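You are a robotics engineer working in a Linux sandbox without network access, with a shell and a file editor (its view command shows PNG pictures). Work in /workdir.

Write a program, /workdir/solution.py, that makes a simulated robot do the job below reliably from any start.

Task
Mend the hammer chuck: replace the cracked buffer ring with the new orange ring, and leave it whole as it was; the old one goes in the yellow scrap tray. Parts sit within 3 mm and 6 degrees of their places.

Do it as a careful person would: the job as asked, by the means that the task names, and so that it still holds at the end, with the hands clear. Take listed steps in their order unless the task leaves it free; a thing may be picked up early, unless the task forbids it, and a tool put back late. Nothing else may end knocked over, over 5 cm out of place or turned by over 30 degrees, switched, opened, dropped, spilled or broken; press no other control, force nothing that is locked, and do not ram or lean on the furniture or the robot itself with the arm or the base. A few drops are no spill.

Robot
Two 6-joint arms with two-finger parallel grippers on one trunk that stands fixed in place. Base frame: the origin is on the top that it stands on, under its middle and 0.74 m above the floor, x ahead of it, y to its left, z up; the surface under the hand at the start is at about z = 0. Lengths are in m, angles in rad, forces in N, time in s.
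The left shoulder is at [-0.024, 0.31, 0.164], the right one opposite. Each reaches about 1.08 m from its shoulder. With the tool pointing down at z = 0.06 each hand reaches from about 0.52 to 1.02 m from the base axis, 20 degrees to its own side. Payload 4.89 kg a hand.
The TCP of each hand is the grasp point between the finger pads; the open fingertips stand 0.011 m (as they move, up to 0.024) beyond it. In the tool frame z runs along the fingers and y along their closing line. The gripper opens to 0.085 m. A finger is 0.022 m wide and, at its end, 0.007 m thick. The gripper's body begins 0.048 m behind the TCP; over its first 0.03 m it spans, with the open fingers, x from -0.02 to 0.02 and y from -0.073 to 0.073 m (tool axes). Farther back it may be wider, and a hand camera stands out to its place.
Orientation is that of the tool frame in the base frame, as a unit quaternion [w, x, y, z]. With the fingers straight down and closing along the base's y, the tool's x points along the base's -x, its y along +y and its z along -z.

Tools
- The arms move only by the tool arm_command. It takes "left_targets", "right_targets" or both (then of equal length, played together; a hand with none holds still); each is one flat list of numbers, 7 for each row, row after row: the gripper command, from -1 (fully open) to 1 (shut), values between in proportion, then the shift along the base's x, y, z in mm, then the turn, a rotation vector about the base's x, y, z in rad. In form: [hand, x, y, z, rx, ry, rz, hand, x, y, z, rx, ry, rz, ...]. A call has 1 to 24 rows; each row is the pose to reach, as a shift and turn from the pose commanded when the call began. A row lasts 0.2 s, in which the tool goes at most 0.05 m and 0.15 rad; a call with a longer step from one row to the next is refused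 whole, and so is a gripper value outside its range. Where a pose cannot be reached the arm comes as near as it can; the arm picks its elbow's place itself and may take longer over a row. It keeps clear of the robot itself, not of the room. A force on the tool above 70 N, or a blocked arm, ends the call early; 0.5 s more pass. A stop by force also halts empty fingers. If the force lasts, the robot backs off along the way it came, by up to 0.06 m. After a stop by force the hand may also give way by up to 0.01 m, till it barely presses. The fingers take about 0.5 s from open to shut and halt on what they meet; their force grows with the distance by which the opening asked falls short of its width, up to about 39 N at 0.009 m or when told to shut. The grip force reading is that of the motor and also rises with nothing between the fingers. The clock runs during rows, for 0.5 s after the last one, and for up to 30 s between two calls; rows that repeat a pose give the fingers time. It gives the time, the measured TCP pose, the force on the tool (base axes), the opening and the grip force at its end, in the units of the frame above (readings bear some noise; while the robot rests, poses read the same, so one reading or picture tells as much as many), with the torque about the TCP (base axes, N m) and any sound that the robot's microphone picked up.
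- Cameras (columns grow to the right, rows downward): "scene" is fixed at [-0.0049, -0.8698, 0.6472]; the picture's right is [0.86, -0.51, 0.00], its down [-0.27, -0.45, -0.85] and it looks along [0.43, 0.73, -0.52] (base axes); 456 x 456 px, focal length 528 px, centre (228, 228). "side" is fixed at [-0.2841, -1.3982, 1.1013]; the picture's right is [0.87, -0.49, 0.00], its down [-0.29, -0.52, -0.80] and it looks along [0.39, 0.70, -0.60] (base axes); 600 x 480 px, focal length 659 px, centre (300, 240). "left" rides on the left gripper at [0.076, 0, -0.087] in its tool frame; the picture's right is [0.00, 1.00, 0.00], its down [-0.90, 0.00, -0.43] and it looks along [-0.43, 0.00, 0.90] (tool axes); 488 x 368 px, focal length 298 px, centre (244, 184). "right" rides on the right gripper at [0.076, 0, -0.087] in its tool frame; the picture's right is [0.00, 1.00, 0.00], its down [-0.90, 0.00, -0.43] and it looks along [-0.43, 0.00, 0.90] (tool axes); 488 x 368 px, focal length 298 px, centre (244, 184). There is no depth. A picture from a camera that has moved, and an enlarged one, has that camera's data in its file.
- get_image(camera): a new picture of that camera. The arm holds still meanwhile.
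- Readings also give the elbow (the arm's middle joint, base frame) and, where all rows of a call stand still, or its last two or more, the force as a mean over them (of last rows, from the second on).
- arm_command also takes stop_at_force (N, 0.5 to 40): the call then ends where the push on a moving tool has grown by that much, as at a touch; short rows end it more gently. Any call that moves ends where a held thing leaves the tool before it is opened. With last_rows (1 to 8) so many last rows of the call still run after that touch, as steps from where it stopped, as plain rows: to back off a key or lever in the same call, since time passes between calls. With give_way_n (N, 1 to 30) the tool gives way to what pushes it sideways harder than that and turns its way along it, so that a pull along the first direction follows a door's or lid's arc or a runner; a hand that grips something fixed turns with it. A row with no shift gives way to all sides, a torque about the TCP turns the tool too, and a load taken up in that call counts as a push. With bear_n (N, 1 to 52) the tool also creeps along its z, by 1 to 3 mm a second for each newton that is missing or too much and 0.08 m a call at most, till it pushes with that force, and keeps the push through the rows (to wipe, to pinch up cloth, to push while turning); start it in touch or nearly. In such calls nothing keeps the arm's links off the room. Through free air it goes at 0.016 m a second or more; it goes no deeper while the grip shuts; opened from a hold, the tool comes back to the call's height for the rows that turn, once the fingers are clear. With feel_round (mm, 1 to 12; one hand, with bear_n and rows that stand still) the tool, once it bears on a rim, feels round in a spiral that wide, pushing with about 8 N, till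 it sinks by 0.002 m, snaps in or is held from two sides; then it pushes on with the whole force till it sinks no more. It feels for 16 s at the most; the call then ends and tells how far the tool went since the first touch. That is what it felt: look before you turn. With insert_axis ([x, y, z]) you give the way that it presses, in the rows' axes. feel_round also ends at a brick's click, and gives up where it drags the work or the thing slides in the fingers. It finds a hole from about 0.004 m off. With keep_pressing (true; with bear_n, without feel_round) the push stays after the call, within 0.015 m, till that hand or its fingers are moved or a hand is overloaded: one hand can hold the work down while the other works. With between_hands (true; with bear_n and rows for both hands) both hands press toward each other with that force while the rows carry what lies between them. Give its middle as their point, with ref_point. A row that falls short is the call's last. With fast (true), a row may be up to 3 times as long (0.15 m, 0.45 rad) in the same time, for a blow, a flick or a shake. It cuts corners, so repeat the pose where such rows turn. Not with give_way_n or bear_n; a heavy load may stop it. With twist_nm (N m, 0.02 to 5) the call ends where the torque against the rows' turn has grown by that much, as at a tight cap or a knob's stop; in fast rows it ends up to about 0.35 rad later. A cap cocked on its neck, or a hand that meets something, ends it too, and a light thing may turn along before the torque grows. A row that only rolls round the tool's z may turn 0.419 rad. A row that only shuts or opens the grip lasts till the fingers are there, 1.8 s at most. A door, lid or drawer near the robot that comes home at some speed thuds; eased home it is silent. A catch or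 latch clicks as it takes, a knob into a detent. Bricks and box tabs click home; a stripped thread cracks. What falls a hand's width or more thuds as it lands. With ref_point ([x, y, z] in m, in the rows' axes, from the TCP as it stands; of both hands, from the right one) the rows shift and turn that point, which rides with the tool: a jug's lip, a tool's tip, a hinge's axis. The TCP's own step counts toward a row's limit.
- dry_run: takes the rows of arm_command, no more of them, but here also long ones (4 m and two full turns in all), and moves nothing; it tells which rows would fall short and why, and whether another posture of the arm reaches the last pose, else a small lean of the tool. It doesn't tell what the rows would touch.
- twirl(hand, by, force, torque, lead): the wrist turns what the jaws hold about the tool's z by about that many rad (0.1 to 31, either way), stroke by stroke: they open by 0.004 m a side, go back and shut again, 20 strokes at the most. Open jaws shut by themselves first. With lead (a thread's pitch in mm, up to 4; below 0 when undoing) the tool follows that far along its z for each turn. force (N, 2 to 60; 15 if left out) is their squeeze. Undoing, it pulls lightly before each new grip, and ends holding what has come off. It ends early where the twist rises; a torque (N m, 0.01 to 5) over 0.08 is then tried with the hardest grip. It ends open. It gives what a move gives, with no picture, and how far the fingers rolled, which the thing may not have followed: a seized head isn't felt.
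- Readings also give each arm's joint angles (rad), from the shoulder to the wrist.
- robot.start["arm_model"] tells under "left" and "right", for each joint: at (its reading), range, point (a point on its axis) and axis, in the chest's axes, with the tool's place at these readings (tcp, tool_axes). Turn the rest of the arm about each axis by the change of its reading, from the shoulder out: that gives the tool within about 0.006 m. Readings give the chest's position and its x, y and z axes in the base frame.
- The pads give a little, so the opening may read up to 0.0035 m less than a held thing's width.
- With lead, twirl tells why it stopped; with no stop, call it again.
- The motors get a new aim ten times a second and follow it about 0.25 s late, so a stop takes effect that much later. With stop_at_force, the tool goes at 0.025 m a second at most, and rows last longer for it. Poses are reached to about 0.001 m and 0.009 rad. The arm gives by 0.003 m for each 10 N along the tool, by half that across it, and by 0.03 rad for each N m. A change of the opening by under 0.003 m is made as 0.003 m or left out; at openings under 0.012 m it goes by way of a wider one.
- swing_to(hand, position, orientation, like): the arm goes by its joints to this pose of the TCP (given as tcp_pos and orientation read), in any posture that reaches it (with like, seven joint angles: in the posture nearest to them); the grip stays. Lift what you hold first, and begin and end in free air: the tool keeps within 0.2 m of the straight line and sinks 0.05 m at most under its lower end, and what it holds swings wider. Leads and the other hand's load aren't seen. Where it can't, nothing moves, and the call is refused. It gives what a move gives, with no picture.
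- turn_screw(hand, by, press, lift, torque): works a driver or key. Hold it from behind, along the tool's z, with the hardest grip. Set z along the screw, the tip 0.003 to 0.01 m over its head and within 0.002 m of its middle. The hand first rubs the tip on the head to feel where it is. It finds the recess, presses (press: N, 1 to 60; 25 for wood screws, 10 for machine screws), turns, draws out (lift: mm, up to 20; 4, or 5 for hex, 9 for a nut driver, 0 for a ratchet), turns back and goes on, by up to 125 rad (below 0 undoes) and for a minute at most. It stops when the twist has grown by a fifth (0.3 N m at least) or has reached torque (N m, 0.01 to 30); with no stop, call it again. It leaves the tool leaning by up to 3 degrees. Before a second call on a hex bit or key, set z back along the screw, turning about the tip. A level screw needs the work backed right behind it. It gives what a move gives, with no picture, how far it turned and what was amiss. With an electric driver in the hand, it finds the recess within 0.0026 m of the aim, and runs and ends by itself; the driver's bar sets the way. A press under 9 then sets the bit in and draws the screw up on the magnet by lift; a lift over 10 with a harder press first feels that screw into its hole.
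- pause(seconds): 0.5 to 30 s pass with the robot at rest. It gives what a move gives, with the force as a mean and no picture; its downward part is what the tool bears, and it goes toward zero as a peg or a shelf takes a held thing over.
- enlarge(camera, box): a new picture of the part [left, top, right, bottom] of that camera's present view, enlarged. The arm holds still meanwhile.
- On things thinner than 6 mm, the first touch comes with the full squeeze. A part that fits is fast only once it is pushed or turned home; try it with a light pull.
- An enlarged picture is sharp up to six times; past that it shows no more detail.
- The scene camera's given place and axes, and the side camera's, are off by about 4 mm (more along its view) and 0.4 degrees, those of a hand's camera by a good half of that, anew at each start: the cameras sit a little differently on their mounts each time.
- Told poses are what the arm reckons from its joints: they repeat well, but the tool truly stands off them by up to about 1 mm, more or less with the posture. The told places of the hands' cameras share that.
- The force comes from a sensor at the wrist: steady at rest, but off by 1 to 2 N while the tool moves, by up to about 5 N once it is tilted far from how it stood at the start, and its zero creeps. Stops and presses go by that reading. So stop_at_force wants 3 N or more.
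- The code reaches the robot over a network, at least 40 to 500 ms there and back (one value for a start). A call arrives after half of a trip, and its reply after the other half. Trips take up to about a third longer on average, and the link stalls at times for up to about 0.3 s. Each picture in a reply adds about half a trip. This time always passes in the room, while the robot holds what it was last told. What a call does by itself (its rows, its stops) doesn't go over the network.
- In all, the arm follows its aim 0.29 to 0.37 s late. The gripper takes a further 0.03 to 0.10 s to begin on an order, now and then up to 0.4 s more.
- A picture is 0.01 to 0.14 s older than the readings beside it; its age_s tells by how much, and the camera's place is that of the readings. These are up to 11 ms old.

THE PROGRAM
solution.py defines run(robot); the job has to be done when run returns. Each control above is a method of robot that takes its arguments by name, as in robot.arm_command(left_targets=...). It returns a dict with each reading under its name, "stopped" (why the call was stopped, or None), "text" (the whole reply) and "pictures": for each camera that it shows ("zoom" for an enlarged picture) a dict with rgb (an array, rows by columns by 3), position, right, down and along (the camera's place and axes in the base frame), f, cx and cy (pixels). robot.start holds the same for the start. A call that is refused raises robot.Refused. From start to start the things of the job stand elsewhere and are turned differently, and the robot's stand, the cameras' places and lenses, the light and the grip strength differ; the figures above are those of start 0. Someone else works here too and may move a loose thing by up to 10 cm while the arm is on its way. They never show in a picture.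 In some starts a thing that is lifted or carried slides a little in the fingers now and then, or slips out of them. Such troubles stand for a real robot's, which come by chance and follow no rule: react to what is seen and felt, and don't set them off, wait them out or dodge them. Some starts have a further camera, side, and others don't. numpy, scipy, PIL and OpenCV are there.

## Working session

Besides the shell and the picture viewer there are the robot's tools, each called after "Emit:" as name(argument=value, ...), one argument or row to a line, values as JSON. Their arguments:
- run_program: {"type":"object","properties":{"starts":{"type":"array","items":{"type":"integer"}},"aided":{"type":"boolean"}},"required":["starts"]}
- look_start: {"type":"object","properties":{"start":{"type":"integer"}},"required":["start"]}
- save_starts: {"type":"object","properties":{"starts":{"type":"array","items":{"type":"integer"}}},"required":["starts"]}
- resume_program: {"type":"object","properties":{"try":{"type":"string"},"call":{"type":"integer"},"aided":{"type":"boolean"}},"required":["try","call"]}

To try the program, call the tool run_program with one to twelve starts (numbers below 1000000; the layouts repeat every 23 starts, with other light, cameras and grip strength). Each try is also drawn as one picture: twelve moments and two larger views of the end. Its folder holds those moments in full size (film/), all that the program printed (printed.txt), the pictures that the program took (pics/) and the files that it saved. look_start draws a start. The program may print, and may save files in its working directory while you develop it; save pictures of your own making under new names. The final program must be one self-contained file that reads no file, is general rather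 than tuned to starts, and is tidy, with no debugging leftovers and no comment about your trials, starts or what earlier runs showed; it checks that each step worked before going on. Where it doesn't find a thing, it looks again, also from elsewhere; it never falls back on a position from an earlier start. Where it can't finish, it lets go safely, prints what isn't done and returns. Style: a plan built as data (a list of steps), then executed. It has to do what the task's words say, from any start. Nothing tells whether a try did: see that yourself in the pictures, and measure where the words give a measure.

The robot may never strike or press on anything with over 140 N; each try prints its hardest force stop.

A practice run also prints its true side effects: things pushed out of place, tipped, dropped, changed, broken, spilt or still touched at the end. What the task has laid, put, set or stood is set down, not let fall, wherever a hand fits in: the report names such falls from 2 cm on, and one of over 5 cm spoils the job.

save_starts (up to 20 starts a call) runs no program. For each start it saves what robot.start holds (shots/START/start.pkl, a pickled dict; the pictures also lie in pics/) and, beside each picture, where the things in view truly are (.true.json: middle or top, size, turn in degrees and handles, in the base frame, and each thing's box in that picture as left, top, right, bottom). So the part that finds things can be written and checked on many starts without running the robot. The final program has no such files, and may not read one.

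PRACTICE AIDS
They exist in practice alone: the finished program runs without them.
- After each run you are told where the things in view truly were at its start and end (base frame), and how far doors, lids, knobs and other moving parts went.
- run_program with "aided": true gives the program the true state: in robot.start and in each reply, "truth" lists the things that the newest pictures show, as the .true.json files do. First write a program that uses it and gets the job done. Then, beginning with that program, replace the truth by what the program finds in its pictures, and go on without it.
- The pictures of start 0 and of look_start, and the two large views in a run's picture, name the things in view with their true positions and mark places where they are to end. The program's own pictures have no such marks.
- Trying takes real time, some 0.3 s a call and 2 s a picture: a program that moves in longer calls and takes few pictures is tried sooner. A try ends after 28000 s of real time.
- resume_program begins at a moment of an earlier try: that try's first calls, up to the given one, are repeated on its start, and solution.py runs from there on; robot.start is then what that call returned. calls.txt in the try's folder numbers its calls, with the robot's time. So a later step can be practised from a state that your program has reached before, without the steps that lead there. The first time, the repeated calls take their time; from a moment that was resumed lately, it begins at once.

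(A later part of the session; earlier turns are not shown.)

```bash
cd /workdir && cat src/b_arm.py
```

```text
class Bench:
    """A map of where the bench top has been seen to be bare."""

    CELL = 0.005

    def __init__(self):
        x, y = np.meshgrid(np.arange(0, 0.68, self.CELL), np.arange(-0.8, 0.3, self.CELL), indexing="ij")
        self.points = np.dstack([x, y, 0 * x])
        self.bare = np.zeros(x.shape, np.uint8)

    def plain_in(self, picture):
        tones = picture.tones - picture.bench
        slope = np.hypot(*np.gradient(cv2.GaussianBlur(tones[..., 2], (0, 0), 1.2)))
        chroma = np.abs(cv2.blur(tones[..., :2], (5, 5))).max(-1)
        plain = (chroma < 0.075) & (tones[..., 2] > -0.6) & (slope < 0.022)
        plain = cv2.erode(plain.astype(np.float32), np.ones((3, 3)))
        return (picture.sample(plain, self.points) > 0.9).astype(np.uint8)

    def note(self, picture):
        """Add the wide plain patches of a picture; narrow ones may be paper or a thing's face."""
        disc = cv2.getStructuringElement(cv2.MORPH_ELLIPSE, (13, 13))
        self.bare |= cv2.morphologyEx(self.plain_in(picture), cv2.MORPH_OPEN, disc, borderValue=0)

    def confirm(self, picture, spot, radius):
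        """Whether a spot is still bare; the map takes the answer over."""
        inside = np.linalg.norm(self.points - spot, axis=-1) < radius
        still_bare = self.plain_in(picture)[inside].mean() > 0.97
        self.bare[inside] = still_bare
        return still_bare

    def gap_to(self, posts):
        gap = np.full(self.bare.shape, np.inf)
        for x, y, radius, _ in posts:
            gap = np.minimum(gap, np.linalg.norm(self.points - [x, y, 0], axis=-1) - radius)
        return gap

    def room(self, posts):
        """For each cell, the distance to the nearest thing or unseen place."""
        return np.minimum(cv2.distanceTransform(self.bare, cv2.DIST_L2, 5) * self.CELL, self.gap_to(posts))

    def strangers(self, posts):
        """Posts for whatever else may stand on the bench: the wider a patch, the taller."""
        unknown = (self.bare == 0) & (self.gap_to(posts) > 0.02)
        tops = np.minimum(2 * cv2.distanceTransform(unknown.astype(np.uint8), cv2.DIST_L2, 5) * self.CELL, 0.15)
        cells = np.dstack([self.points[..., :2], np.full(tops.shape, 2 * self.CELL), tops])
        return cells[::3, ::3][unknown[::3, ::3]]


# ---------------------------------------------------------------- the arms

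DOWN = np.diag([-1.0, 1.0, -1.0])   # fingers straight down, hand camera on the robot's side
TRAVEL_HEIGHT = 0.19                # the TCP and any held part clear the chuck
SURVEY_HEIGHT = 0.33
WIDE_OPEN = 0.085
FINGER_REACH = 0.0215               # from the TCP to the fingertips, at the width of a ring
PAD = 0.0165                        # from the TCP to where the pads meet a part
LEAN_RANGE = (-0.55, 1.06)          # about the closing line; below it the camera meets the bench


class Trouble(Exception):
    """A step went wrong in a way that another look and another attempt may put right."""


class Slipped(Trouble):
    """The held part has left the fingers."""


def attitude(yaw, lean=0.0, tilt=(0, 0, 0)):
    return turn(tilt) @ turn(UP * yaw) @ DOWN @ turn([0, lean, 0])


def yaw_and_tilt(frame):
    tilt = swing(-UP, frame[:3, 2])
    level = turn(-tilt) @ frame[:3, :3] @ DOWN
    return np.arctan2(level[1, 0], level[0, 0]), tilt


def off_the_floor(tool, floor):
    """The tool pose, raised if need be so that no fingertip touches the floor."""
    tips = place(tool, np.array([[x, y, FINGER_REACH] for x in (-0.011, 0.011) for y in (-0.031, 0.031)]))
    return shifted(tool, UP * max(0, floor + 0.001 - tips[:, 2].min()))


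def clearance(tools, opening, posts):
    """The least gap between the hand, at any of these poses, and posts (x, y, radius, top)."""
    half = opening / 2
    balls = np.array([(0, 0, -0.085, 0.04), (0, 0, -0.14, 0.045), (0, 0, -0.242, 0.06)] + [
        (x, side * y, z, radius) for side in (-1, 1) for x, y, z, radius in (
            (0, half + 0.001, 0.011, 0.01), (0, half + 0.008, -0.022, 0.016), (0, 0.05, -0.063, 0.024),
            (0.076, 0.012, -0.1, 0.028))])
    centres = np.vstack([place(tool, balls[:, :3]) for tool in tools])[:, None]
    beside = np.linalg.norm(centres[..., :2] - posts[:, :2], axis=-1) - posts[:, 2]
    over = centres[..., 2] - posts[:, 3]
    gaps = np.hypot(np.maximum(beside, 0), np.maximum(over, 0)) + np.minimum(np.maximum(beside, over), 0)
    return (gaps - np.tile(balls[:, 3], len(tools))[:, None]).min(initial=1.0)


class Arm:
    WRIST, OFFSET, LINK = 0.242, 0.134, 0.1   # wrist behind the TCP, beside the arm's plane, last link
    SPAN = (0.17, 0.803)                      # from the shoulder to the end of the forearm
    PARKS = {"left": (-0.45, 0.4, 0.36), "right": (-2.5, 0.45, 0.4)}   # bearing, radius, height

    def __init__(self, robot, side):
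        self.robot, self.side, self.reading = robot, side, robot.start
        self.sign = 1 if side == "right" else -1
        self.shoulder = np.add(robot.start["chest position"], robot.start["arm_model"][side]["point"][0])
        self.opening = WIDE_OPEN
        self.mount = None            # how the hand camera truly sits, once that is measured
        self.headings = (-2.9, 2.9)
        self.folded = abs(wrap(self.posture(self.tool)[0] - self.heading)) > 0.5   # reaches over its back

    @property
    def tool(self):
        w, x, y, z = self.reading[f"{self.side}_orientation"]
        return pose(self.reading[f"{self.side}_tcp_pos"], Rotation.from_quat([x, y, z, w]).as_matrix())

    @property
    def heading(self):
        return self.sign * self.reading[f"{self.side}_joint angles"][0]

    @property
    def width(self):
        return self.reading[f"{self.side}_grip_width"]

    def posts(self):
        """The arm's foot and its shoulder housing, which stands out to one side."""
        housing = self.shoulder + turn(UP * self.heading) @ [0, 0.14 * self.sign, 0]
        return [(*self.shoulder[:2], 0.08, 0.25), (*housing[:2], 0.07, 0.25)]

    def mind(self, chuck):
        """Keep the shoulder housing from sweeping over a chuck that stands close by."""
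        x, y, _ = chuck - self.shoulder
        barred = np.arctan2(y, x) - self.sign * np.pi / 2
        if np.hypot(x, y) > 0.24:
            self.headings = (-2.9, 2.9)
        elif self.heading > barred:
            self.headings = (min(barred + 0.9, self.heading), 2.9)
        else:
            self.headings = (-2.9, max(barred - 0.9, self.heading))

    def posture(self, frame):
        """Heading of the arm's plane, span of its two long links, and the wrist's radius."""
        wrist = frame[:3, 3] - self.WRIST * frame[:3, 2] - self.shoulder
        radius = np.hypot(*wrist[:2])
        heading = np.arctan2(wrist[1], wrist[0]) - self.sign * np.arcsin(self.OFFSET / max(radius, self.OFFSET))
        across = np.array([-np.sin(heading), np.cos(heading), 0])
        end = wrist - self.sign * self.OFFSET * across - self.LINK * unit(np.cross(frame[:3, 2], across))
        return heading, np.linalg.norm(end), radius

    def reaches(self, frame):
        heading, span, radius = self.posture(frame)
        return (not self.folded and radius > 0.21 and self.SPAN[0] < span < self.SPAN[1]
                and self.headings[0] <= heading <= self.headings[1]
                and abs(wrap(yaw_and_tilt(frame)[0] - heading)) < 2.8)

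    def over(self, frame, height=TRAVEL_HEIGHT):
        """The upright pose at a height over this one, or as near to it as the arm reaches."""
        out = (frame[:3, 3] - self.shoulder) * [1, 1, 0]
        farthest = np.hypot(self.OFFSET, self.LINK + np.sqrt(
            (self.SPAN[1] - 0.002) ** 2 - (height + self.WRIST - self.shoulder[2]) ** 2))
        position = self.shoulder + unit(out) * np.clip(np.linalg.norm(out), 0.23, farthest)
        return pose([*position[:2], height], attitude(yaw_and_tilt(frame)[0]))

    def arc(self, start, goal, step):
        """Poses from start to goal, round the shoulder and without winding the wrist up."""
        def polar(frame):
            x, y, _ = frame[:3, 3] - self.shoulder
            heading, (yaw, tilt) = self.posture(frame)[0], yaw_and_tilt(frame)
            return np.array([np.arctan2(y, x), np.hypot(x, y), frame[2, 3], heading + wrap(yaw - heading), *tilt])

        first, last = polar(start), polar(goal)
        change = last - first
        length = np.linalg.norm(change[:3] * [max(first[1], last[1]), 1, 1])
        count = int(max(length / step, (abs(change[3]) + np.linalg.norm(change[4:])) / 0.12)) + 1
        return [pose([*(self.shoulder[:2] + radius * np.array([np.cos(bearing), np.sin(bearing)])), z],
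                     attitude(yaw, tilt=tilt))
                for bearing, radius, z, yaw, *tilt in np.linspace(first, last, count + 1)[1:]]

    def route(self, goal):
        """Up, across at a safe height, and down to the goal."""
        height = max(self.tool[2, 3], goal[2, 3], TRAVEL_HEIGHT)
        corners = [self.tool, self.over(self.tool, height), self.over(goal, height), goal]
        return [frame for ends in zip(corners, corners[1:]) for frame in self.arc(*ends, 0.03)]

    def rows(self, frames):
        start, hand = self.tool, np.clip(1 - 2 * self.opening / WIDE_OPEN, -1, 1)
        values, twist = [], np.zeros(3)
        for frame in frames:
            short = Rotation.from_matrix(frame[:3, :3] @ start[:3, :3].T).as_rotvec()
            twist = min(short, short - 2 * np.pi * unit(short), key=lambda way: np.linalg.norm(way - twist))
            values += [hand, *(1000 * (frame[:3, 3] - start[:3, 3])), *twist]
        return {f"{self.side}_targets": [float(value) for value in values]}

    def can_go(self, goal, then=()):
        """Whether the robot itself finds the way to a goal, and the poses after it, within reach."""
        route = self.route(goal)
        frames = route[::-(len(route) // 16 + 1)][::-1] + list(then)
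        try:
            return "fall short" not in self.robot.dry_run(**self.rows(frames))["text"]
        except self.robot.Refused:
            return False

    def follow(self, frames, **options):
        """Move through the poses; tells whether a touch ended the move."""
        for first in range(0, len(frames), 22):
            leg = frames[first:first + 22]
            try:
                self.reading = self.robot.arm_command(**self.rows(leg + leg[-1:]), **options)
            except self.robot.Refused as refusal:
                raise Trouble(f"the move was refused: {refusal}") from refusal
            reason = self.reading["stopped"]
            if reason and "left the tool" in reason:
                raise Slipped("it slipped out of the fingers")
            if reason and "stop_at_force" in options and "force" in reason:
                return True
            if reason:
                raise Trouble(reason)
        return False

    def glide(self, goal, step=0.015):
        self.follow(self.arc(self.tool, goal, step))

    def feel(self, goal, force, step=0.004):
        """Move slowly; tells whether a touch of this force came before the goal."""
        return self.follow(self.arc(self.tool, goal, step), stop_at_force=force)

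    def travel(self, goal):
        self.follow(self.route(goal))
        if np.linalg.norm(self.tool[:3, 3] - goal[:3, 3]) > 0.01:
            raise Trouble(f"the {self.side} arm fell short")

    def rise(self, height=TRAVEL_HEIGHT):
        """Straight up for as far as the arm reaches, then upright to this height."""
        lifts = np.arange(height - self.tool[2, 3], 0, -0.01)
        lifted = [frame for frame in (shifted(self.tool, UP * lift) for lift in lifts) if self.reaches(frame)]
        for goal in lifted[:1] + [self.over(self.tool, max(height, self.tool[2, 3]))]:
            if not np.allclose(goal, self.tool, atol=0.005):
                self.glide(goal, 0.01)

    def jaws(self, opening):
        self.opening = opening
        with suppress(Slipped):   # a soft part that gives way can read as a lost one
            self.follow([self.tool] * 2)

    def park(self):
        """Get out of the other arm's way."""
        if not self.folded:
            bearing, radius, height = self.PARKS[self.side]
            aside = self.sign * np.arcsin(self.OFFSET / radius)
            bearing = np.clip(bearing - aside, *self.headings) + aside
            position = self.shoulder + turn(UP * bearing) @ [radius, 0, 0]
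            self.travel(pose([*position[:2], height], attitude(bearing)))
```

```bash
cd /workdir && sed -n 1,330p src/c_job.py
```

```text
# ---------------------------------------------------------------- the job

YAWS = np.arange(-np.pi, np.pi, np.pi / 12)
WORK_AREA = lattice((0.26, 0.5, 0), 0.004) + [0.34, -0.27, 0]
LOOK_AHEAD = 0.05   # a held part no longer hides what is under it once the hand is this far beyond
ATTEMPTS = 10


class Job:
    def __init__(self, robot):
        self.robot = robot
        self.arms = [Arm(robot, side) for side in ("right", "left")]
        self.arm = self.arms[1]         # the one at work
        self.parked = []
        self.fixed_cameras = [name for name in ("scene", "side") if name in robot.start["pictures"]]
        self.bench = Bench()
        self.stack = list(ASSEMBLED)    # what is known to be seated on the chuck, bottom first
        self.where = {}                 # pose of each thing's foot, as last known
        self.held = None                # the part in the hand
        self.hold = None                # its pose in the tool's axes

    # ------------------------------------------------------------ where things are

    def model(self, name):
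        return model_of(tuple(self.stack) if name == "barrel" else (name,))

    def middle(self, name):
        return place(self.where[name], self.model(name).middle)

    def from_spindle(self, name):
        return np.linalg.norm((self.middle(name) - self.middle("barrel"))[:2])

    def on_spindle(self, name):
        return self.from_spindle(name) < 0.012

    def in_tray(self, point):
        return "tray" in self.where and all(np.abs(place(np.linalg.inv(self.where["tray"]), point)[:2]) < (0.05, 0.035))

    def floor_under(self, point):
        return np.array([*point[:2], TRAY_FLOOR if self.in_tray(point) else 0])

    def has_arrived(self, name, goal):
        if goal == "spindle":
            return name in self.stack
        low = self.where[name][2, 3] < 0.02
        if goal == "tray":
            return low and self.in_tray(self.middle(name))
        return (low and self.where[name][2, 2] > 0.99 and self.from_spindle(name) > 0.095
                and not self.in_tray(self.middle(name)))

    def record(self, name, frame):
        if name == "barrel":
            for other in self.where.keys() - {name}:
                if self.on_spindle(other) if name in self.where else False:
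                    self.where[other] = shifted(self.where[other], frame[:3, 3] - self.where[name][:3, 3])
            self.where.update({part: shifted(frame, UP * PARTS[part].seat) for part in self.stack})
            for arm in self.arms:
                arm.mind(frame[:3, 3])
        self.where[name] = frame

    def posts(self, *but):
        """Upright cylinders (x, y, radius, top) round everything known, but for the named things."""
        posts = [post for arm in self.arms for post in arm.posts()[:1 if arm is self.arm else 2]]
        for name in self.where.keys() - {*but, self.held}:
            frame, part = self.where[name], PARTS[name]
            if name == "barrel":
                posts += [(*frame[:2, 3], *size) for size in ((0.06, 0.012), (0.04, 0.05), (0.015, part.height))]
            elif name == "tray":
                posts += [(*place(frame, np.array([x, y, 0]))[:2], 0.025, part.height)
                          for x in (-0.038, 0, 0.038) for y in (-0.023, 0.023)]
            else:
                points, middle = place(frame, self.model(name).edges), self.middle(name)
                posts.append((*middle[:2], np.linalg.norm((points - middle)[:, :2], axis=1).max(), points[:, 2].max()))
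        return np.array(posts)

    # ------------------------------------------------------------ looking

    def mount_of(self, camera):
        mounts = [arm.mount for arm in self.arms if arm.side == camera and arm.mount is not None]
        return mounts[0] if mounts else np.eye(4)

    def picture(self, camera=None):
        camera = camera or self.arm.side
        picture = Picture(self.robot.get_image(camera=camera)["pictures"][camera], self.mount_of(camera))
        picture.camera = camera
        if camera not in self.fixed_cameras:
            self.bench.note(picture)
        return picture

    def close_up(self, picture, model, frame, margin):
        """An enlarged picture of a model at this pose; the picture itself if that is out of view."""
        middle = place(frame, model.middle)
        pixels = picture.project(place(frame, model.edges))
        border = margin * picture.scale(middle)
        box = np.clip([pixels.min(0) - border, pixels.max(0) + border], 0, picture.size).astype(int)
        if (box[1] - box[0]).min() < 20:
            return picture
        reply = self.robot.enlarge(camera=picture.camera, box=box.ravel().tolist())
        return Picture(reply["pictures"]["zoom"], self.mount_of(picture.camera), picture.bench)

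    def sight(self, name, picture, guess):
        """Measure a thing that lies within a finger's width of a guess."""
        model = self.model(name)
        zoom = self.close_up(picture, model, guess, 0.022)
        floor = place(guess, model.middle) * [1, 1, 0]
        frames = zoom.scan(model, [model.lying(floor, rest) for rest in rests(name)], lattice((0.024, 0.024, 0), 0.0015))
        if not frames:
            return None
        lies_flat = name != "tray" and abs(frames[0][2, 2]) > 0.9
        best = zoom.fit(model, frames[0], () if lies_flat else [UP])
        if name not in ("barrel", "tray") and best.shape < 0.72:
            tilts = [turn(0.3 * np.array([np.cos(a), np.sin(a), 0])) @ best.frame[:3, :3] for a in YAWS[::4]]
            fits = [zoom.fit(model, model.lying(place(best.frame, model.middle) * [1, 1, 0], tilt),
                             best.frame[:3, :2].T) for tilt in tilts]
            best = max([fit for fit in fits if fit.shape > best.shape + 0.06] or [best], key=lambda fit: fit.score)
        return best if best.shape > 0.5 and best.colour > 0.4 else None

    def settled(self, name, sighting):
        """The sighted pose, moved along the line of sight onto the floor if it is about that low;
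        None if the thing cannot be at such a height, and so is something of another size."""
        model, eye = self.model(name), sighting.eye[:3, 3]
        middle = place(sighting.frame, model.middle)
        floor = self.floor_under(middle) if name != "tray" else middle * [1, 1, 0]
        height = sighting.frame[2, 3] - model.lying(floor, sighting.frame[:3, :3])[2, 3]
        distance = np.linalg.norm(middle - eye)
        doubt = 0.003 + 0.06 * distance ** 2
        if abs(height) < doubt * (2 if name in ("barrel", "tray") else 1):
            return shifted(sighting.frame, (middle - eye) * height / (eye[2] - middle[2]))
        return sighting.frame if 0 < height < 0.035 and name not in ("barrel", "tray") else None

    def spot(self, name, picture, guess):
        sighting = self.sight(name, picture, guess)
        frame = sighting and self.settled(name, sighting)
        if frame is not None:
            self.record(name, frame)
        return frame is not None

    def spot_anywhere(self, name, picture):
        model = self.model(name)
        frames = [model.lying(np.zeros(3), rest) for rest in rests(name)]
        return any(self.spot(name, picture, guess) for guess in picture.scan(model, frames, WORK_AREA, count=3))

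    def spot_on_spindle(self, name, picture):
        """Find how high on the spindle a part sits, and count it to the stack if it is seated."""
        part = PARTS[name]
        if name in self.stack:
            self.stack.remove(name)
        under = model_of(tuple(self.stack), (name,))
        whole = model_of((*self.stack, name))
        zoom = self.close_up(picture, whole, self.where["barrel"], 0.012)
        guesses = zoom.scan(whole, [self.where["barrel"]], lattice((0.015, 0.015, 0), 0.001))
        chuck = guesses and zoom.fit(under if name != "dust cap" else whole, guesses[0])
        if not chuck or chuck.shape < 0.45 or self.settled("barrel", chuck) is None:
            return False
        self.record("barrel", self.settled("barrel", chuck))
        model = model_of((name,), ("barrel",))
        heights = np.arange(part.seat - 0.012, PARTS["barrel"].height + 0.003, 0.001)
        guesses = zoom.scan(model, [chuck.frame], heights[:, None] * UP)
        seen = guesses and zoom.fit(model, guesses[0], slide=UP)
        if not seen or seen.shape < 0.45 or seen.colour < 0.4:
            return False
        height = seen.frame[2, 3] - chuck.frame[2, 3]
        self.where[name] = shifted(self.where["barrel"], UP * height)
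        if abs(height - part.seat) < 0.003:
            self.stack.append(name)
            self.where[name] = shifted(self.where["barrel"], UP * part.seat)
        return True

    def measure(self, name):
        """Measure a thing from where the hand is; tells whether it is in view."""
        picture = self.picture()
        if name != "barrel" and self.on_spindle(name):
            if self.spot_on_spindle(name, picture):
                return True
        elif self.spot(name, picture, self.where[name]):
            return True
        return self.spot_anywhere(name, picture)

    def lookouts(self):
        """Bring the hand camera to one place after another from which it overlooks the bench."""
        for y, yaw in ((-0.12, -1.2), (-0.3, 0.0), (-0.5, 0.0), (-0.1, 0.3), (-0.4, -1.6), (-0.3, 1.2)):
            frame = self.arm.over(pose([0.36, y, 0], attitude(yaw)), SURVEY_HEIGHT)
            if self.arm.reaches(frame) and self.arm.can_go(frame):
                self.arm.travel(frame)
                yield self.picture()

    def search(self, name):
        """Look for a thing with every camera, and from elsewhere."""
        if any(self.spot_anywhere(name, self.picture(camera)) for camera in self.fixed_cameras):
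            return
        for arm in self.by_turn() if self.held is None and "barrel" in self.where else [self.arm]:
            if arm is not self.arm:
                self.take_over(arm)
            if any(self.spot_anywhere(name, picture) for picture in self.lookouts()):
                return
        raise Trouble(f"the {name} is nowhere to be seen")

    def locate(self, name):
        """Measure a thing, and search for it if it is not in view."""
        if self.measure(name):
            return
        if name != "barrel" and self.on_spindle(name):
            before = self.middle("barrel")
            self.locate("barrel")
            if np.linalg.norm(self.middle("barrel") - before) > 0.005:
                return
        self.search(name)

    def calibrate(self, name):
        """Find how the hand camera sits on its mount, from views of one thing from all round."""
        arm, model, views = self.arm, self.model(name), []
        heading = arm.posture(arm.tool)[0]
        for offset, beyond in ((0, 0), (-1.1, 0.05), (-2.3, 0), (1.1, 0.05), (2.3, 0)):
            frame = arm.over(pose(self.middle(name) + turn(UP * (heading + offset)) @ [beyond, 0, 0],
                                  attitude(heading + offset)))
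            if arm.reaches(frame) and clearance([frame], arm.opening, self.posts()) > 0.01 and arm.can_go(frame):
                arm.travel(frame)
                views.append(self.sight(name, self.picture(), self.where[name]))
        views = [view for view in views if view]
        if len(views) < 2:
            raise Trouble(f"the {name} could not be seen from several sides")
        seen = [place(np.linalg.inv(view.eye) @ view.frame, model.middle) for view in views]

        def misses(x):
            mount = pose(x[:3], turn(x[3:6]))
            return [point - place(np.linalg.inv(view.eye @ mount), x[6:]) for view, point in zip(views, seen)]

        def weighted(x):
            sideways = [(miss - 0.8 * unit(point) * (miss @ unit(point))) / 0.0003 for miss, point in zip(misses(x), seen)]
            return np.r_[np.ravel(sideways), x[:3] / 0.003, x[3:6] / 0.005, (x[8] - self.middle(name)[2]) / 0.0007]

        solution = least_squares(weighted, np.r_[np.zeros(6), self.middle(name)], loss="soft_l1", x_scale=1e-3).x
        if np.abs(weighted(solution)[:-7]).max() > 5:
            raise Trouble(f"the {name} moved while it was measured")
        arm.mount = pose(solution[:3], turn(solution[3:6]))

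    def look_in_hand(self):
        """Measure how the part sits between the fingers, which may have made it a little oval."""
        picture, tool = self.picture(), self.arm.tool
        model, part = self.model(self.held), PARTS[self.held]
        expected = tool @ self.hold
        narrowed = np.clip(self.arm.width / (2 * part.radius), 0.85, 1) if part.grip else 1
        oval = np.eye(3) + (narrowed - 1) * np.outer(self.hold[1, :3], self.hold[1, :3])
        frames = [model.centred(place(expected, model.middle), turn(tilt * tool[:3, 1]) @ expected[:3, :3] @ oval)
                  for tilt in (0, -0.15, 0.15, -0.35, 0.35)]
        zoom = self.close_up(picture, model, expected, 0.012)
        guesses = zoom.scan(model, frames, (lattice((0.01, 0, 0.012), 0.001) + [0, 0, 0.003]) @ tool[:3, :3].T)
        seen = guesses and zoom.fit(model, guesses[0], [tool[:3, 1]])
        if seen and seen.shape > 0.4 and seen.colour > 0.35:
            self.hold = np.linalg.inv(tool) @ seen.frame @ pose(0, np.linalg.inv(oval))
            return
        if self.spot_anywhere(self.held, picture):
            self.held = None
        raise Trouble("it is not between the fingers")

    # ------------------------------------------------------------ choosing how to stand

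    def upright_lean(self):
        """The lean of the tool at which the held part stands upright."""
        return wrap(np.pi - np.arctan2(self.hold[0, 2], self.hold[2, 2]))

    def grips(self, name):
        """Tool poses that grip a part, each with a cost."""
        part, frame = PARTS[name], self.where[name]
        axis, floor = frame[:3, 2], self.floor_under(frame[:3, 3])[2]
        pads = place(frame, UP * (part.depth - PAD)) if axis[2] > 0.9 else self.middle(name)
        if self.on_spindle(name):
            stances = [(yaw, 0) for yaw in YAWS]
        elif axis[2] > 0.99:
            stances = [(yaw, lean) for yaw in YAWS for lean in (0, -0.15, 0.15, -0.3, 0.3, 0.5)]
        elif axis[2] < -0.99:
            stances = [(yaw, LEAN_RANGE[1] - 0.01) for yaw in YAWS]
        else:
            slant, towards = np.arccos(axis[2]), np.arctan2(axis[1], axis[0])
            need = slant if slant < 1.6 else slant - np.pi / 2
            stances = [(yaw, lean) for yaw, sign in ((towards, -1), (towards + np.pi, 1))
                       for lean in np.r_[0, np.linspace(LEAN_RANGE[0] + 0.01, LEAN_RANGE[1] - 0.01, 9)]
                       if LEAN_RANGE[0] < lean + sign * need < LEAN_RANGE[1]]
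        rotations = [(attitude(yaw, lean), 3 * (lean != 0) + 4 * abs(lean)) for yaw, lean in stances]
        return [(off_the_floor(pose(pads - PAD * rotation[:, 2], rotation), floor), cost) for rotation, cost in rotations]

    def lowered(self, name, point, rotation):
        """The tool pose, turned like this, at which the held part rests on a point."""
        hold = self.hold if self.held else pose(UP * PARTS[name].depth, DOWN)
        frame = self.model(name).lying(point, rotation @ hold[:3, :3])
        return off_the_floor(frame @ np.linalg.inv(hold), point[2])

    def settings(self, name, point):
        """Tool poses that set the held part on the bench: upright, or else a quarter turn nearer to that."""
        leans = [self.upright_lean() + quarter * np.pi / 2 for quarter in (0, 1, -1)]
        lean = np.clip(min(leans, key=lambda lean: abs(lean - np.clip(lean, *LEAN_RANGE))), *LEAN_RANGE)
        return [(self.lowered(name, point, attitude(yaw, lean)), 0) for yaw in YAWS]

    def deliveries(self, name, goal, arm):
        """Tool poses that bring a part onto its seat on the spindle, or onto the tray's floor."""
        if goal == "spindle":
            seat = self.where["barrel"][:3, 3] + UP * (PARTS[name].seat + PARTS[name].depth)
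            return [(pose(seat, attitude(yaw)), 0) for yaw in YAWS]
        tray = self.where["tray"]
        lengthwise = np.arctan2(tray[1, 0], tray[0, 0])
        across = unit(np.cross(tray[:3, 3] - arm.shoulder, UP))
        return [(self.lowered(name, self.floor_under(tray[:3, 3]), attitude(lengthwise + side, tilt=tilt * across)),
                 10 * abs(tilt)) for side in (-np.pi / 2, np.pi / 2) for tilt in np.arange(-6, 7) * 0.06]

    def ways(self, arm, name, options, into=None):
        """For the options that an arm can take, the best first: where to look from, and the way down."""
        onto_spindle = into == "barrel" or into is None and self.held is None and self.on_spindle(name)
        known = self.posts(name, into, *(self.stack if onto_spindle else ()))
        strangers = self.bench.strangers(self.posts())
        opening = 2 * PARTS[name].radius + 0.014
        present = yaw_and_tilt(arm.tool)[0]
        ways = []
        for low, cost in options:
            above = shifted(low, UP * (TRAVEL_HEIGHT - low[2, 3] if onto_spindle else 0.05))
            if not (arm.reaches(low) and arm.reaches(above)):
                continue
            hover, yaw = arm.over(low), yaw_and_tilt(low)[0]
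            wanted = shifted(pose([*low[:2, 3], TRAVEL_HEIGHT], hover[:3, :3]), -hover[:3, 0] * LOOK_AHEAD * bool(self.held))
            view = arm.over(wanted)
            gap = clearance([low, above, (above + hover) / 2, hover, view], opening, known)
            if gap > 0.001 and arm.reaches(hover) and arm.reaches(view):
                near = strangers[np.linalg.norm(strangers[:, :2] - low[:2, 3], axis=1) < 0.2]
                cost += (200 * max(0, 0.025 - gap) + 60 * np.clip(0.02 - clearance([low], opening, near), 0, 0.05)
                         + 50 * np.linalg.norm(view - wanted)
                         + 0.3 * abs(wrap(yaw - arm.posture(low)[0])) + 0.4 * abs(wrap(yaw - present)))
                ways.append((cost, view, [hover, above, low]))
        return [way[1:] for way in sorted(ways, key=lambda way: way[0])]
```

```bash
cd /workdir && sed -n 331,700p src/c_job.py; cat src/z_debug.py; cat build.sh; cat ed.py; cat rep.py
```

```text
    def choose(self, name, options, into=None):
        for view, way in self.ways(self.arm, name, options, into)[:25]:
            if self.arm.can_go(view, way):
                return view, way
        raise Trouble(f"the {self.arm.side} hand finds no way to get there")

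    def approach(self, target, name, options, into=None):
        """Go over the target and measure it, again and again till it stays put. Gives the way down."""
        for _ in range(5):
            view, way = self.choose(name, options(), into)
            self.arm.travel(view)
            before = self.where[target]
            self.locate(target)
            shift = self.where[target][:3, 3] - before[:3, 3]
            turned = np.abs(self.where[target][:3, :3] - before[:3, :3]).max()
            if np.linalg.norm(shift) < 0.006 and turned < 0.06 and np.allclose(self.arm.tool, view, atol=0.02):
                if self.arm.mount is not None or self.held:
                    return [shifted(way[0], shift * [1, 1, 0])] + [shifted(frame, shift) for frame in way[1:]]
                self.calibrate("barrel" if self.on_spindle(target) else target)
        raise Trouble(f"the {target} could not be measured at rest")

    def free_spots(self, name, arms):
        """Bare places near the chuck, with room for the part and the fingers, that these arms reach."""
        room = self.bench.room(self.posts(name)) - PARTS[name].radius
        distance = np.linalg.norm(self.bench.points - self.where["barrel"][:3, 3], axis=-1)
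        usable = (room > 0.012) & (distance > 0.105)
        cost = (distance - 5 * np.minimum(room, 0.045))[usable]
        for point in self.bench.points[usable][np.argsort(cost)]:
            heights = [point + [x, y, z] for x, y in ((0.012, 0), (-0.012, 0), (0, -0.012)) for z in (0.02, 0.15)]
            if all(arm.reaches(pose(p, attitude(arm.posture(pose(p, DOWN))[0]))) for arm in arms for p in heights):
                yield point

    # ------------------------------------------------------------ handling

    def by_turn(self):
        return sorted((arm for arm in self.arms if not arm.folded), key=lambda arm: arm is not self.arm)

    def take_over(self, arm):
        """Let this arm work; the other one keeps out of its way."""
        for other in self.arms:
            if other is not arm and other not in self.parked:
                other.park()
        self.arm, self.parked = arm, [other for other in self.arms if other is not arm]

    def pick(self, name):
        arm, part = self.arm, PARTS[name]
        arm.jaws(2 * part.radius + 0.014)
        _, above, low = self.approach(name, name, lambda: self.grips(name))
        on_spindle, before = self.on_spindle(name), self.middle(name)
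        if not on_spindle:
            if arm.feel(above, 7, 0.005) or not self.measure(name) or np.linalg.norm(self.middle(name) - before) > 0.005:
                raise Trouble("it is no longer under the hand")
            low = shifted(low, (self.middle(name) - before) * [1, 1, 0])
        arm.glide(shifted(low, UP * (above[2, 3] - low[2, 3])))
        if arm.feel(low, 7) and arm.tool[2, 3] > low[2, 3] + 0.003:
            raise Trouble("the fingers met something on the way down")
        arm.jaws(part.grip)
        if name in self.stack:
            self.stack.remove(name)
        self.held, self.hold = name, np.linalg.inv(arm.tool) @ self.where[name]
        if self.fingers_empty():
            raise Trouble("the fingers closed on nothing")
        if on_spindle and arm.feel(shifted(arm.tool, UP * (above[2, 3] - arm.tool[2, 3])), 25):
            self.let_go()
            raise Trouble("it sticks on the spindle")
        arm.rise()
        self.look_in_hand()

    def fingers_empty(self):
        return self.arm.width < 2 * PARTS[self.held].radius - 0.012

    def crooked(self):
        """Whether the held part hangs too far from upright; a light grip lets it right itself."""
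        return abs(self.upright_lean()) > (0.3 if PARTS[self.held].grip else 0.12)

    def let_go(self, wider=0.012):
        """Open the fingers and lift them clear."""
        name, self.held = self.held, None
        self.where[name] = self.arm.tool @ self.hold
        self.arm.jaws(2 * PARTS[name].radius + wider)
        self.arm.rise()

    def lower(self, way, floor):
        """Go down a way till the held part rests, and let it go there."""
        arm, (hover, above, low) = self.arm, way
        arm.glide(hover)
        if not arm.feel(above, 8, 0.005):
            arm.feel(off_the_floor(shifted(low, -UP * 0.005), floor - 0.002), 4, 0.002)
        if arm.tool[2, 3] > low[2, 3] + 0.008:
            raise Trouble("something lies where it was to be set down")
        self.let_go(0.012 if floor == 0 else 0.008)

    def set_aside(self, arms):
        name, tried = self.held, []
        for round_ in range(2):
            for point in self.free_spots(name, arms):
                if len(tried) < 6 * (round_ + 1) and all(np.linalg.norm(point - other) > 0.03 for other in tried):
                    tried.append(point)
                    try:
                        view, way = self.choose(name, self.settings(name, point))
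                    except Trouble:
                        continue
                    self.arm.travel(view)
                    if self.bench.confirm(self.picture(), point, PARTS[name].radius + 0.01):
                        return self.lower(way, 0)
            list(self.lookouts())
        raise Trouble("there is no free place on the bench")

    def discard(self):
        name = self.held
        way = self.approach("tray", name, lambda: self.deliveries(name, "tray", self.arm), "tray")
        self.lower(way, TRAY_FLOOR)

    def slide_on(self):
        arm, name, part = self.arm, self.held, PARTS[self.held]
        hover, _, low = self.approach("barrel", name, lambda: self.deliveries(name, "spindle", arm), "barrel")
        self.look_in_hand()
        if self.crooked():
            raise Trouble("it sits crooked in the fingers")
        foot = low[:3, :3] @ self.hold[:3, 3]

        def with_foot_at(height):
            return pose(self.where["barrel"][:3, 3] + UP * height - foot, low[:3, :3])

        def still_to_go():
            return arm.tool[2, 3] - with_foot_at(part.seat)[2, 3]

        arm.glide(shifted(with_foot_at(0), UP * (TRAVEL_HEIGHT + foot[2])))
        for _ in range(2):
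            arm.glide(with_foot_at(PARTS["barrel"].height + 0.008))
        bottom = with_foot_at(part.seat - 0.002 - max(0, self.hold[2, 3] - part.depth))
        arm.feel(bottom, part.push, 0.003)
        if still_to_go() > 0.006 and not part.grip:
            arm.follow([arm.tool] * 2, bear_n=10, feel_round=3)
            arm.feel(shifted(arm.tool, UP * (bottom[2, 3] - arm.tool[2, 3])), part.push, 0.003)
        if still_to_go() > 0.006:
            raise Trouble("it does not slide onto the spindle")
        self.let_go()

    def press_home(self, name):
        """Push a part that sits on the spindle down with both fingertips, till it snaps in."""
        arm, part = self.arm, PARTS[name]
        top = pose(self.where["barrel"][:3, 3] + UP * (part.seat + part.height + 0.024), arm.tool[:3, :3])
        arm.jaws(0.019)
        arm.glide(shifted(top, UP * 0.02))
        arm.feel(shifted(top, -UP * 0.016), part.snap, 0.002)
        snapped = "snap" in arm.reading["text"]
        arm.rise()
        arm.jaws(2 * part.radius + 0.014)
        return snapped

    def carry(self, name, goal):
        """Take a part one leg nearer to its goal: by way of the bench if one hand cannot do it all."""
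        takers = [arm for arm in self.by_turn() if self.ways(arm, name, self.grips(name))]
        into = "barrel" if goal == "spindle" else goal
        bringers = [arm for arm in self.by_turn()
                    if goal == "bench" or self.ways(arm, name, self.deliveries(name, goal, arm), into)]
        if not takers or not bringers:
            raise Trouble("neither hand can get to it" if bringers else f"neither hand can get to the {goal}")
        arm = ([arm for arm in takers if arm in bringers] + takers)[0]
        self.take_over(arm)
        self.pick(name)
        if goal == "bench" or self.crooked() or arm not in bringers:
            self.set_aside([arm] if arm in bringers else [arm, bringers[0]])
        elif goal == "tray":
            self.discard()
        else:
            self.slide_on()
            if PARTS[name].snap:
                self.press_home(name)

    def empty_hand(self):
        """After a mishap: lift the hand clear, and set down what it may still be holding."""
        if self.held and self.fingers_empty():
            self.let_go()
        self.arm.rise()
        if self.held:
            self.set_aside([self.arm])

    def bring(self, name, goal):
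        """Do one step of the plan, and see that it is done."""
        for attempt in range(ATTEMPTS):
            try:
                if attempt:
                    self.empty_hand()
                    self.locate(name)
                    if self.has_arrived(name, goal):
                        return
                self.carry(name, goal)
            except Trouble as trouble:
                print(f"{name}: {trouble}")
        raise Trouble(f"the {name} could not be brought to the {goal}")

    def survey(self):
        """Find the chuck, the new ring and the tray, and map the bench round them."""
        self.search("barrel")
        for name in ("orange ring", "tray"):
            any(self.spot_anywhere(name, self.picture(camera)) for camera in self.fixed_cameras)

        def reached(arm):
            return sum(weight * arm.reaches(pose(self.where[name][:3, 3] + UP * height, DOWN))
                       for name, height, weight in (("barrel", TRAVEL_HEIGHT, 3), ("orange ring", 0.02, 1), ("tray", 0.03, 1))
                       if name in self.where)

        self.take_over(max(self.arms, key=reached))
        for picture in islice(self.lookouts(), 3):
            for name in {"orange ring", "tray"} - self.where.keys():
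                self.spot_anywhere(name, picture)
        for name in {"orange ring", "tray"} - self.where.keys():
            self.search(name)

    def finish(self):
        """Set down whatever is still held, and take the hand clear."""
        try:
            self.empty_hand()
            self.arm.rise(SURVEY_HEIGHT)
        except Trouble as trouble:
            print(f"The hand could not be taken clear: {trouble}")


def run(robot):
    job, steps = Job(robot), list(PLAN)
    try:
        job.survey()
        while steps:
            job.bring(*steps[0])
            steps.pop(0)
        print("The chuck is mended and the cracked ring lies in the scrap tray.")
    except Trouble as trouble:
        print(f"Stopped: {trouble}. Not done:", ", ".join(f"{name} to the {goal}" for name, goal in steps))
    job.finish()


# ======== development harness (not part of the final program)
import time as _time, traceback as _tb, pickle as _pk
_LOG=open('log.txt','w'); _PICS=[]; _T={}
_TN={'barrel':'hammer nose barrel','dust cap':'black dust cap','grip sleeve':'grey grip sleeve','stop ring':'bronze stop ring','cracked ring':'cracked buffer ring','orange ring':'orange ring','tray':'yellow scrap tray'}
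def _log(*a): _LOG.write(' '.join(str(x) for x in a)+'\n'); _LOG.flush()
def _f(v,k=1000): return '('+' '.join('%.1f'%(k*x) for x in v)+')'
class _Spy:
    def __init__(s,r): s._r=r; s.start=r.start; s.Refused=r.Refused; s.n=0; s.clock=0
    def __getattr__(s,n):
        f=getattr(s._r,n)
        def g(**k):
            r=f(**k); s.n+=1; s.clock=r.get('clock',s.clock)
            for t in r.get('truth',[]): _T[t['name']]=t
            if n=='arm_command':
                h='left' if 'left_targets' in k else 'right'; heard=[l for l in r['text'].split('\n') if l.startswith('heard') or 'felt' in l or 'short' in l]
                _log('   #%d t%.0f'%(s.n,s.clock),h[0],_f(r[h+'_tcp_pos']),'F',r[h+'_force'],'w%.1f gf%.1f'%(1000*r[h+'_grip_width'],r[h+'_grip_force']),{a:b for a,b in k.items() if 'targ' not in a} or '',(r['stopped'] or '')[:90],heard or '')
            if n=='dry_run' and 'short' in r['text']: _log('   dry',r['text'][:200].replace('\n',' '))
            if n in('get_image','enlarge'): _log('   #%d'%s.n,n,k.get('camera'))
            return r
        return g
def _wrap(cls,name,show):
    f=getattr(cls,name)
    def g(self,*a,**k):
        t=_time.process_time()
        try: r=f(self,*a,**k)
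        except Trouble as e:
            _log(name,[x for x in a if isinstance(x,str)],'TROUBLE',e); raise
        _log(name,[x for x in a if isinstance(x,str)],show(self,a,r),'%.1fs'%(_time.process_time()-t)); return r
    setattr(cls,name,g)
def _err(job,n):
    t=_T.get(_TN[n])
    if n not in job.where: return 'unknown'
    m=place(job.where[n],model_of((n,)).middle)
    return _f(m)+' az%.2f'%job.where[n][2,2]+(' ERR'+_f(m-t['centre'])+' tilt%s'%t['tilt'] if t and 'centre' in t else '')
_wrap(Picture,'fit',lambda s,a,r:'%s shape %.2f col %.2f az%.3f'%(_f(r.frame[:3,3]),r.shape,r.colour,r.frame[2,2]))
for _n in('spot','spot_on_spindle','search'): _wrap(Job,_n,lambda s,a,r:'%s %s %s'%(r,_err(s,a[0]),len(s.stack)))
_wrap(Job,'look_in_hand',lambda s,a,r:'%s hold %s lean %.1f w%.1f'%(s.held,_f(s.hold[:3,3]),np.degrees(s.upright_lean()),1000*s.arm.width)+(' ERR'+_f(s.arm.tool[:3,:3].T@(place(s.arm.tool@s.hold,s.model(s.held).middle)-_T[_TN[s.held]]['centre']))+' tilt%s'%_T[_TN[s.held]]['tilt'] if _TN[s.held] in _T else ''))
_wrap(Job,'calibrate',lambda s,a,r:_f(s.arm.mount[:3,3])+_f(Rotation.from_matrix(s.arm.mount[:3,:3]).as_rotvec()))
_wrap(Job,'choose',lambda s,a,r:'%s yaw %.2f tilt %s'%(_f(r[1][2][:3,3]),yaw_and_tilt(r[1][2])[0],_f(yaw_and_tilt(r[1][2])[1],57.3)))
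_wrap(Bench,'confirm',lambda s,a,r:r)
for _n in('bring','pick','press_home','take_over','slide_on','discard','set_aside'): _wrap(Job,_n,lambda s,a,r:(r,s.arm.side))
_fin=Job.finish
def _finish(s):
    _fin(s); cv2.imwrite('bench.png',255*s.bench.bare[::-1,::-1])
Job.finish=_finish
_run=run
def run(robot):
    spy=_Spy(robot)
    for t in robot.start.get('truth',[]): _T[t['name']]=t
    try: _run(spy)
    except Exception:
        _log(_tb.format_exc()); print(_tb.format_exc()[-700:])
    print('calls',spy.n,'clock',spy.clock,'cpu %.0f'%_time.process_time())
#!/bin/bash
cd /workdir; cat src/a_vision.py src/b_arm.py src/c_job.py > clean.py
if [ "$1" = final ]; then cp clean.py solution.py; else cat clean.py src/z_debug.py > solution.py; fi
python3 -c "import ast;ast.parse(open('/workdir/solution.py').read())"; wc -l solution.py
def sub(f,a,b,n=1):
    s=open('src/'+f).read(); assert s.count(a)>=1,('missing',a[:60]); assert n==0 or s.count(a)==n,('many',s.count(a),a[:60]); open('src/'+f,'w').write(s.replace(a,b))
def between(f,a,b,new):
    s=open('src/'+f).read(); i=s.index(a); j=s.index(b,i+1); open('src/'+f,'w').write(s[:i]+new+s[j:])
import sys,glob,re
for d in sorted(glob.glob(f'/workdir/runs/{sys.argv[1]}_start*'),key=lambda x:int(x.split('start')[-1])):
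    L=open(d+'/log.txt').read().split('\n'); print('==',d.split('/')[-1])
    for l in L:
        if re.search(sys.argv[2],l): print('  ',l[:int(sys.argv[3]) if len(sys.argv)>3 else 150])
```

```bash
cd /workdir && for s in 1 4; do echo == $s; grep -n "slide_on\|press_home" runs/013_start$s/log.txt | tail -3; tail -32 runs/013_start$s/log.txt | cut -c1-200; done; echo; grep -n -B6 -A3 "snap" runs/012_start0/log.txt | cut -c1-220
```

```text
== 1
346:slide_on [] (None, 'left') 0.3s
393:slide_on [] (None, 'left') 0.3s
399:press_home ['dust cap'] (False, 'left') 0.0s
look_in_hand [] dust cap hold (-0.6 0.2 25.4) lean 0.9 w42.4 ERR(-0.9 0.5 0.8) tilt0 0.2s
pick ['dust cap'] (None, 'left') 0.8s
choose ['dust cap', 'barrel'] (205.3 -333.2 132.5) yaw -0.52 tilt (0.0 -0.0 0.0) 0.0s
   #256 t435 l (248.6 -358.3 189.9) F [-0.3, 0.3, 0.1] w42.4 gf2.5   
   #257 get_image left
   #258 enlarge left
fit [] (205.5 -333.3 -0.3) shape 0.77 col 0.91 az1.000 0.0s
spot ['barrel'] True (205.4 -333.3 64.0) az1.00 ERR(0.4 -0.3 0.0) tilt0 4 0.1s
   #259 get_image left
   #260 enlarge left
fit [] (249.0 -358.6 164.9) shape 0.71 col 0.83 az1.000 0.0s
look_in_hand [] dust cap hold (-0.6 -0.1 25.0) lean 0.8 w42.4 ERR(-1.1 -0.2 1.1) tilt1 0.1s
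   #261 t439 l (205.0 -332.8 190.5) F [0.3, 0.1, -0.1] w42.4 gf2.4   
   #262 t440 l (205.2 -332.9 161.7) F [0.0, 0.4, 0.4] w42.4 gf2.3   
   #263 t442 l (205.1 -332.9 160.5) F [-0.2, 0.2, 0.4] w42.4 gf2.1   
   #264 t445 l (205.5 -333.7 133.4) F [2.3, 2.7, 7.4] w43.5 gf7.2 {'stop_at_force': 10}  
   #265 t448 l (205.6 -333.6 133.6) F [0.0, 0.0, 0.8] w56.4 gf0.1   ['heard: snap']
   #266 t450 l (204.4 -333.2 187.0) F [-0.2, 0.2, 0.4] w56.4 gf0.0   
slide_on [] (None, 'left') 0.3s
   #267 t452 l (204.4 -333.2 186.9) F [-0.1, 0.0, 0.3] w19.2 gf0.0   
   #268 t453 l (205.8 -333.4 175.6) F [-0.1, 0.5, 0.5] w19.2 gf0.1   
   #269 t458 l (205.2 -334.1 157.8) F [-0.4, 0.6, 2.5] w19.7 gf0.9 {'stop_at_force': 32} stopped in row 19 (left hand): the force on the tool changed by as much as was asked; the  
   #270 t460 l (205.2 -333.9 189.8) F [0.4, 0.1, 0.0] w19.2 gf0.1   
   #271 t461 l (205.2 -333.9 189.7) F [0.2, 0.1, 0.0] w58.1 gf0.0   
press_home ['dust cap'] (False, 'left') 0.0s
   #272 get_image left
   #273 enlarge left
fit [] (205.2 -333.5 1.3) shape 0.74 col 0.98 az1.000 0.1s
fit [] (205.2 -333.5 109.2) shape 0.80 col 0.98 az1.000 0.0s
spot_on_spindle ['dust cap'] True (205.6 -333.7 120.0) az1.00 ERR(0.6 -0.7 -2.0) tilt0 5 0.2s
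bring ['dust cap', 'spindle'] (None, 'left') 1.5s
   #274 t466 l (204.9 -333.6 329.7) F [0.3, 0.2, -0.1] w58.1 gf0.0   
== 4
386:slide_on [] (None, 'left') 0.3s
433:slide_on [] (None, 'left') 0.4s
440:press_home ['dust cap'] (False, 'left') 0.0s
choose ['dust cap', 'barrel'] (289.5 -410.7 132.5) yaw -2.88 tilt (0.0 -0.0 0.0) 0.0s
   #278 t410 l (240.3 -423.5 189.6) F [0.1, 0.2, -0.3] w42.5 gf2.8   
   #279 get_image left
   #280 enlarge left
fit [] (289.3 -410.5 -0.0) shape 0.79 col 0.97 az1.000 0.1s
spot ['barrel'] True (289.3 -410.5 64.0) az1.00 ERR(-1.7 -0.5 0.0) tilt0 4 0.1s
   #281 get_image left
   #282 enlarge left
fit [] (240.3 -423.4 163.9) shape 0.78 col 0.82 az1.000 0.1s
look_in_hand [] dust cap hold (-0.0 -0.1 25.7) lean 0.5 w42.5 ERR(-1.7 -0.1 1.1) tilt1 0.2s
   #283 t413 l (289.6 -410.5 190.1) F [-0.4, 0.2, -0.8] w42.5 gf2.3   
   #284 t414 l (289.2 -410.9 161.2) F [-0.2, 0.8, 0.0] w42.5 gf2.3   
   #285 t415 l (289.1 -410.8 162.1) F [0.1, 0.5, 0.0] w42.5 gf2.9   
   #286 t418 l (289.6 -410.7 133.1) F [-1.7, 0.7, 5.8] w43.7 gf8.0 {'stop_at_force': 10}  
   #287 t420 l (289.6 -410.8 133.2) F [0.0, 0.6, 0.2] w55.9 gf0.0   ['heard: snap']
   #288 t422 l (289.2 -410.4 187.2) F [0.0, 0.4, -0.7] w55.9 gf0.1   
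slide_on [] (None, 'left') 0.4s
   #289 t424 l (289.2 -410.4 187.1) F [0.1, 0.4, -0.6] w19.2 gf0.1   
   #290 t425 l (289.2 -410.6 176.4) F [-0.2, 0.2, 0.2] w19.2 gf0.1   
   #291 t430 l (289.5 -410.5 158.2) F [-0.2, 0.4, 1.9] w19.2 gf0.2 {'stop_at_force': 32} stopped in row 20 (left hand): the force on the tool changed by as much as was asked; the  
   #292 t431 l (289.2 -410.6 189.9) F [-0.1, 0.4, -0.6] w19.2 gf0.0   
   #293 t432 l (289.2 -410.7 189.9) F [-0.1, 0.1, -0.4] w19.2 gf0.1   
   #294 t434 l (289.2 -410.7 189.8) F [-0.3, -0.1, -0.3] w58.1 gf0.0   
press_home ['dust cap'] (False, 'left') 0.0s
   #295 get_image left
   #296 enlarge left
fit [] (289.8 -410.8 1.1) shape 0.76 col 0.95 az1.000 0.1s
fit [] (289.8 -410.8 109.0) shape 0.85 col 0.99 az1.000 0.0s
spot_on_spindle ['dust cap'] True (289.4 -410.9 120.0) az1.00 ERR(-1.6 -0.9 -2.0) tilt0 5 0.2s
bring ['dust cap', 'spindle'] (None, 'left') 1.5s
   #297 t436 l (289.4 -410.7 199.6) F [-0.5, 0.1, -0.9] w58.1 gf0.0   
   #298 t440 l (273.2 -352.0 330.2) F [-0.3, 0.4, -0.1] w58.1 gf0.1   

464-   #309 t565 r (391.2 -144.5 132.9) F [0.5, 2.5, 5.4] w43.5 gf7.2 {'stop_at_force': 10}  
465-   #310 t568 r (391.2 -144.4 132.8) F [0.2, 0.4, -0.7] w56.0 gf0.0   
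466-   #311 t570 r (390.9 -145.0 187.6) F [0.5, 0.5, -0.7] w56.0 gf0.0   
467-slide_on [] (None, 'right') 0.3s
468-   #312 t572 r (391.0 -145.0 187.5) F [0.5, 0.5, -0.8] w18.8 gf0.1   
469-   #313 t573 r (392.9 -145.3 175.9) F [0.3, 0.0, -0.4] w18.8 gf0.1   
470:   #314 t578 r (394.8 -146.1 156.3) F [1.2, -0.8, 1.8] w18.8 gf0.0 {'stop_at_force': 32} stopped in row 18 (right hand): the force on the tool changed by as much as was asked; the ['heard: snap']
471-   #315 t580 r (393.5 -145.7 189.5) F [0.2, 0.2, -1.0] w18.8 gf0.1   
472-   #316 t582 r (393.5 -145.7 189.5) F [0.5, 0.2, -1.1] w58.0 gf0.0   
473-press_home ['dust cap'] (True, 'right') 0.0s
```

```bash
cd /workdir && ls runs/013_start1 runs/013_start1/film | head -40; for s in 1 3 4 8; do echo == $s; grep -n "heard" runs/013_start$s/log.txt | cut -c1-200; done; grep -n "heard" runs/012_start0/log.txt | cut -c1-200; ls runs
```

```text
runs/013_start1:
bench.png
calls.txt
film
film.png
log.txt
pics
printed.txt
solution.py

runs/013_start1/film:
00_0s.png
01_8s.png
02_36s.png
03_62s.png
04_92s.png
05_124s.png
06_151s.png
07_189s.png
08_241s.png
09_304s.png
10_381s.png
11_467s.png
== 1
65:   #49 t68 l (204.7 -333.2 190.3) F [0.3, 0.1, -0.7] w43.5 gf7.5 {'stop_at_force': 25}  ['heard: pop']
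391:   #265 t448 l (205.6 -333.6 133.6) F [0.0, 0.0, 0.8] w56.4 gf0.1   ['heard: snap']
== 3
104:   #66 t66 r (379.9 -355.3 190.2) F [0.0, 0.3, -0.5] w43.7 gf8.3 {'stop_at_force': 25}  ['heard: pop']
227:   #150 t212 r (243.3 -632.8 190.3) F [0.2, 0.4, -0.2] w46.8 gf0.0   ['heard: thud']
587:   #378 t556 r (379.7 -353.9 133.1) F [0.0, 0.8, 0.2] w55.9 gf0.1   ['heard: snap']
== 4
69:   #53 t56 l (289.9 -410.9 189.7) F [-0.1, 0.3, -0.5] w43.9 gf8.6 {'stop_at_force': 25}  ['heard: pop']
431:   #287 t420 l (289.6 -410.8 133.2) F [0.0, 0.6, 0.2] w55.9 gf0.0   ['heard: snap']
== 8
63:   #50 t54 r (394.6 -345.5 189.7) F [-0.8, -0.5, -0.7] w43.5 gf4.8 {'stop_at_force': 25}  ['heard: pop']
478:   #321 t462 r (393.8 -347.1 132.3) F [-0.3, 0.1, 0.0] w56.3 gf0.0   ['heard: snap']
63:   #47 t66 r (393.9 -146.4 190.0) F [0.4, 0.0, -1.3] w44.1 gf8.2 {'stop_at_force': 25}  ['heard: pop']
470:   #314 t578 r (394.8 -146.1 156.3) F [1.2, -0.8, 1.8] w18.8 gf0.0 {'stop_at_force': 32} stopped in row 18 (right hand): the force on the tool changed by as much as was asked; the ['heard: snap']
002_start1
004_start8
005_start0
006_start0
007_start0
008_start0
009_start13
010_start0
010_start11
010_start14
010_start15
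010_start2
010_start23
010_start25
010_start34
010_start37
010_start38
010_start46
010_start48
011_start0
012_start0
013_start1
013_start12
013_start3
013_start4
013_start5
013_start8
```

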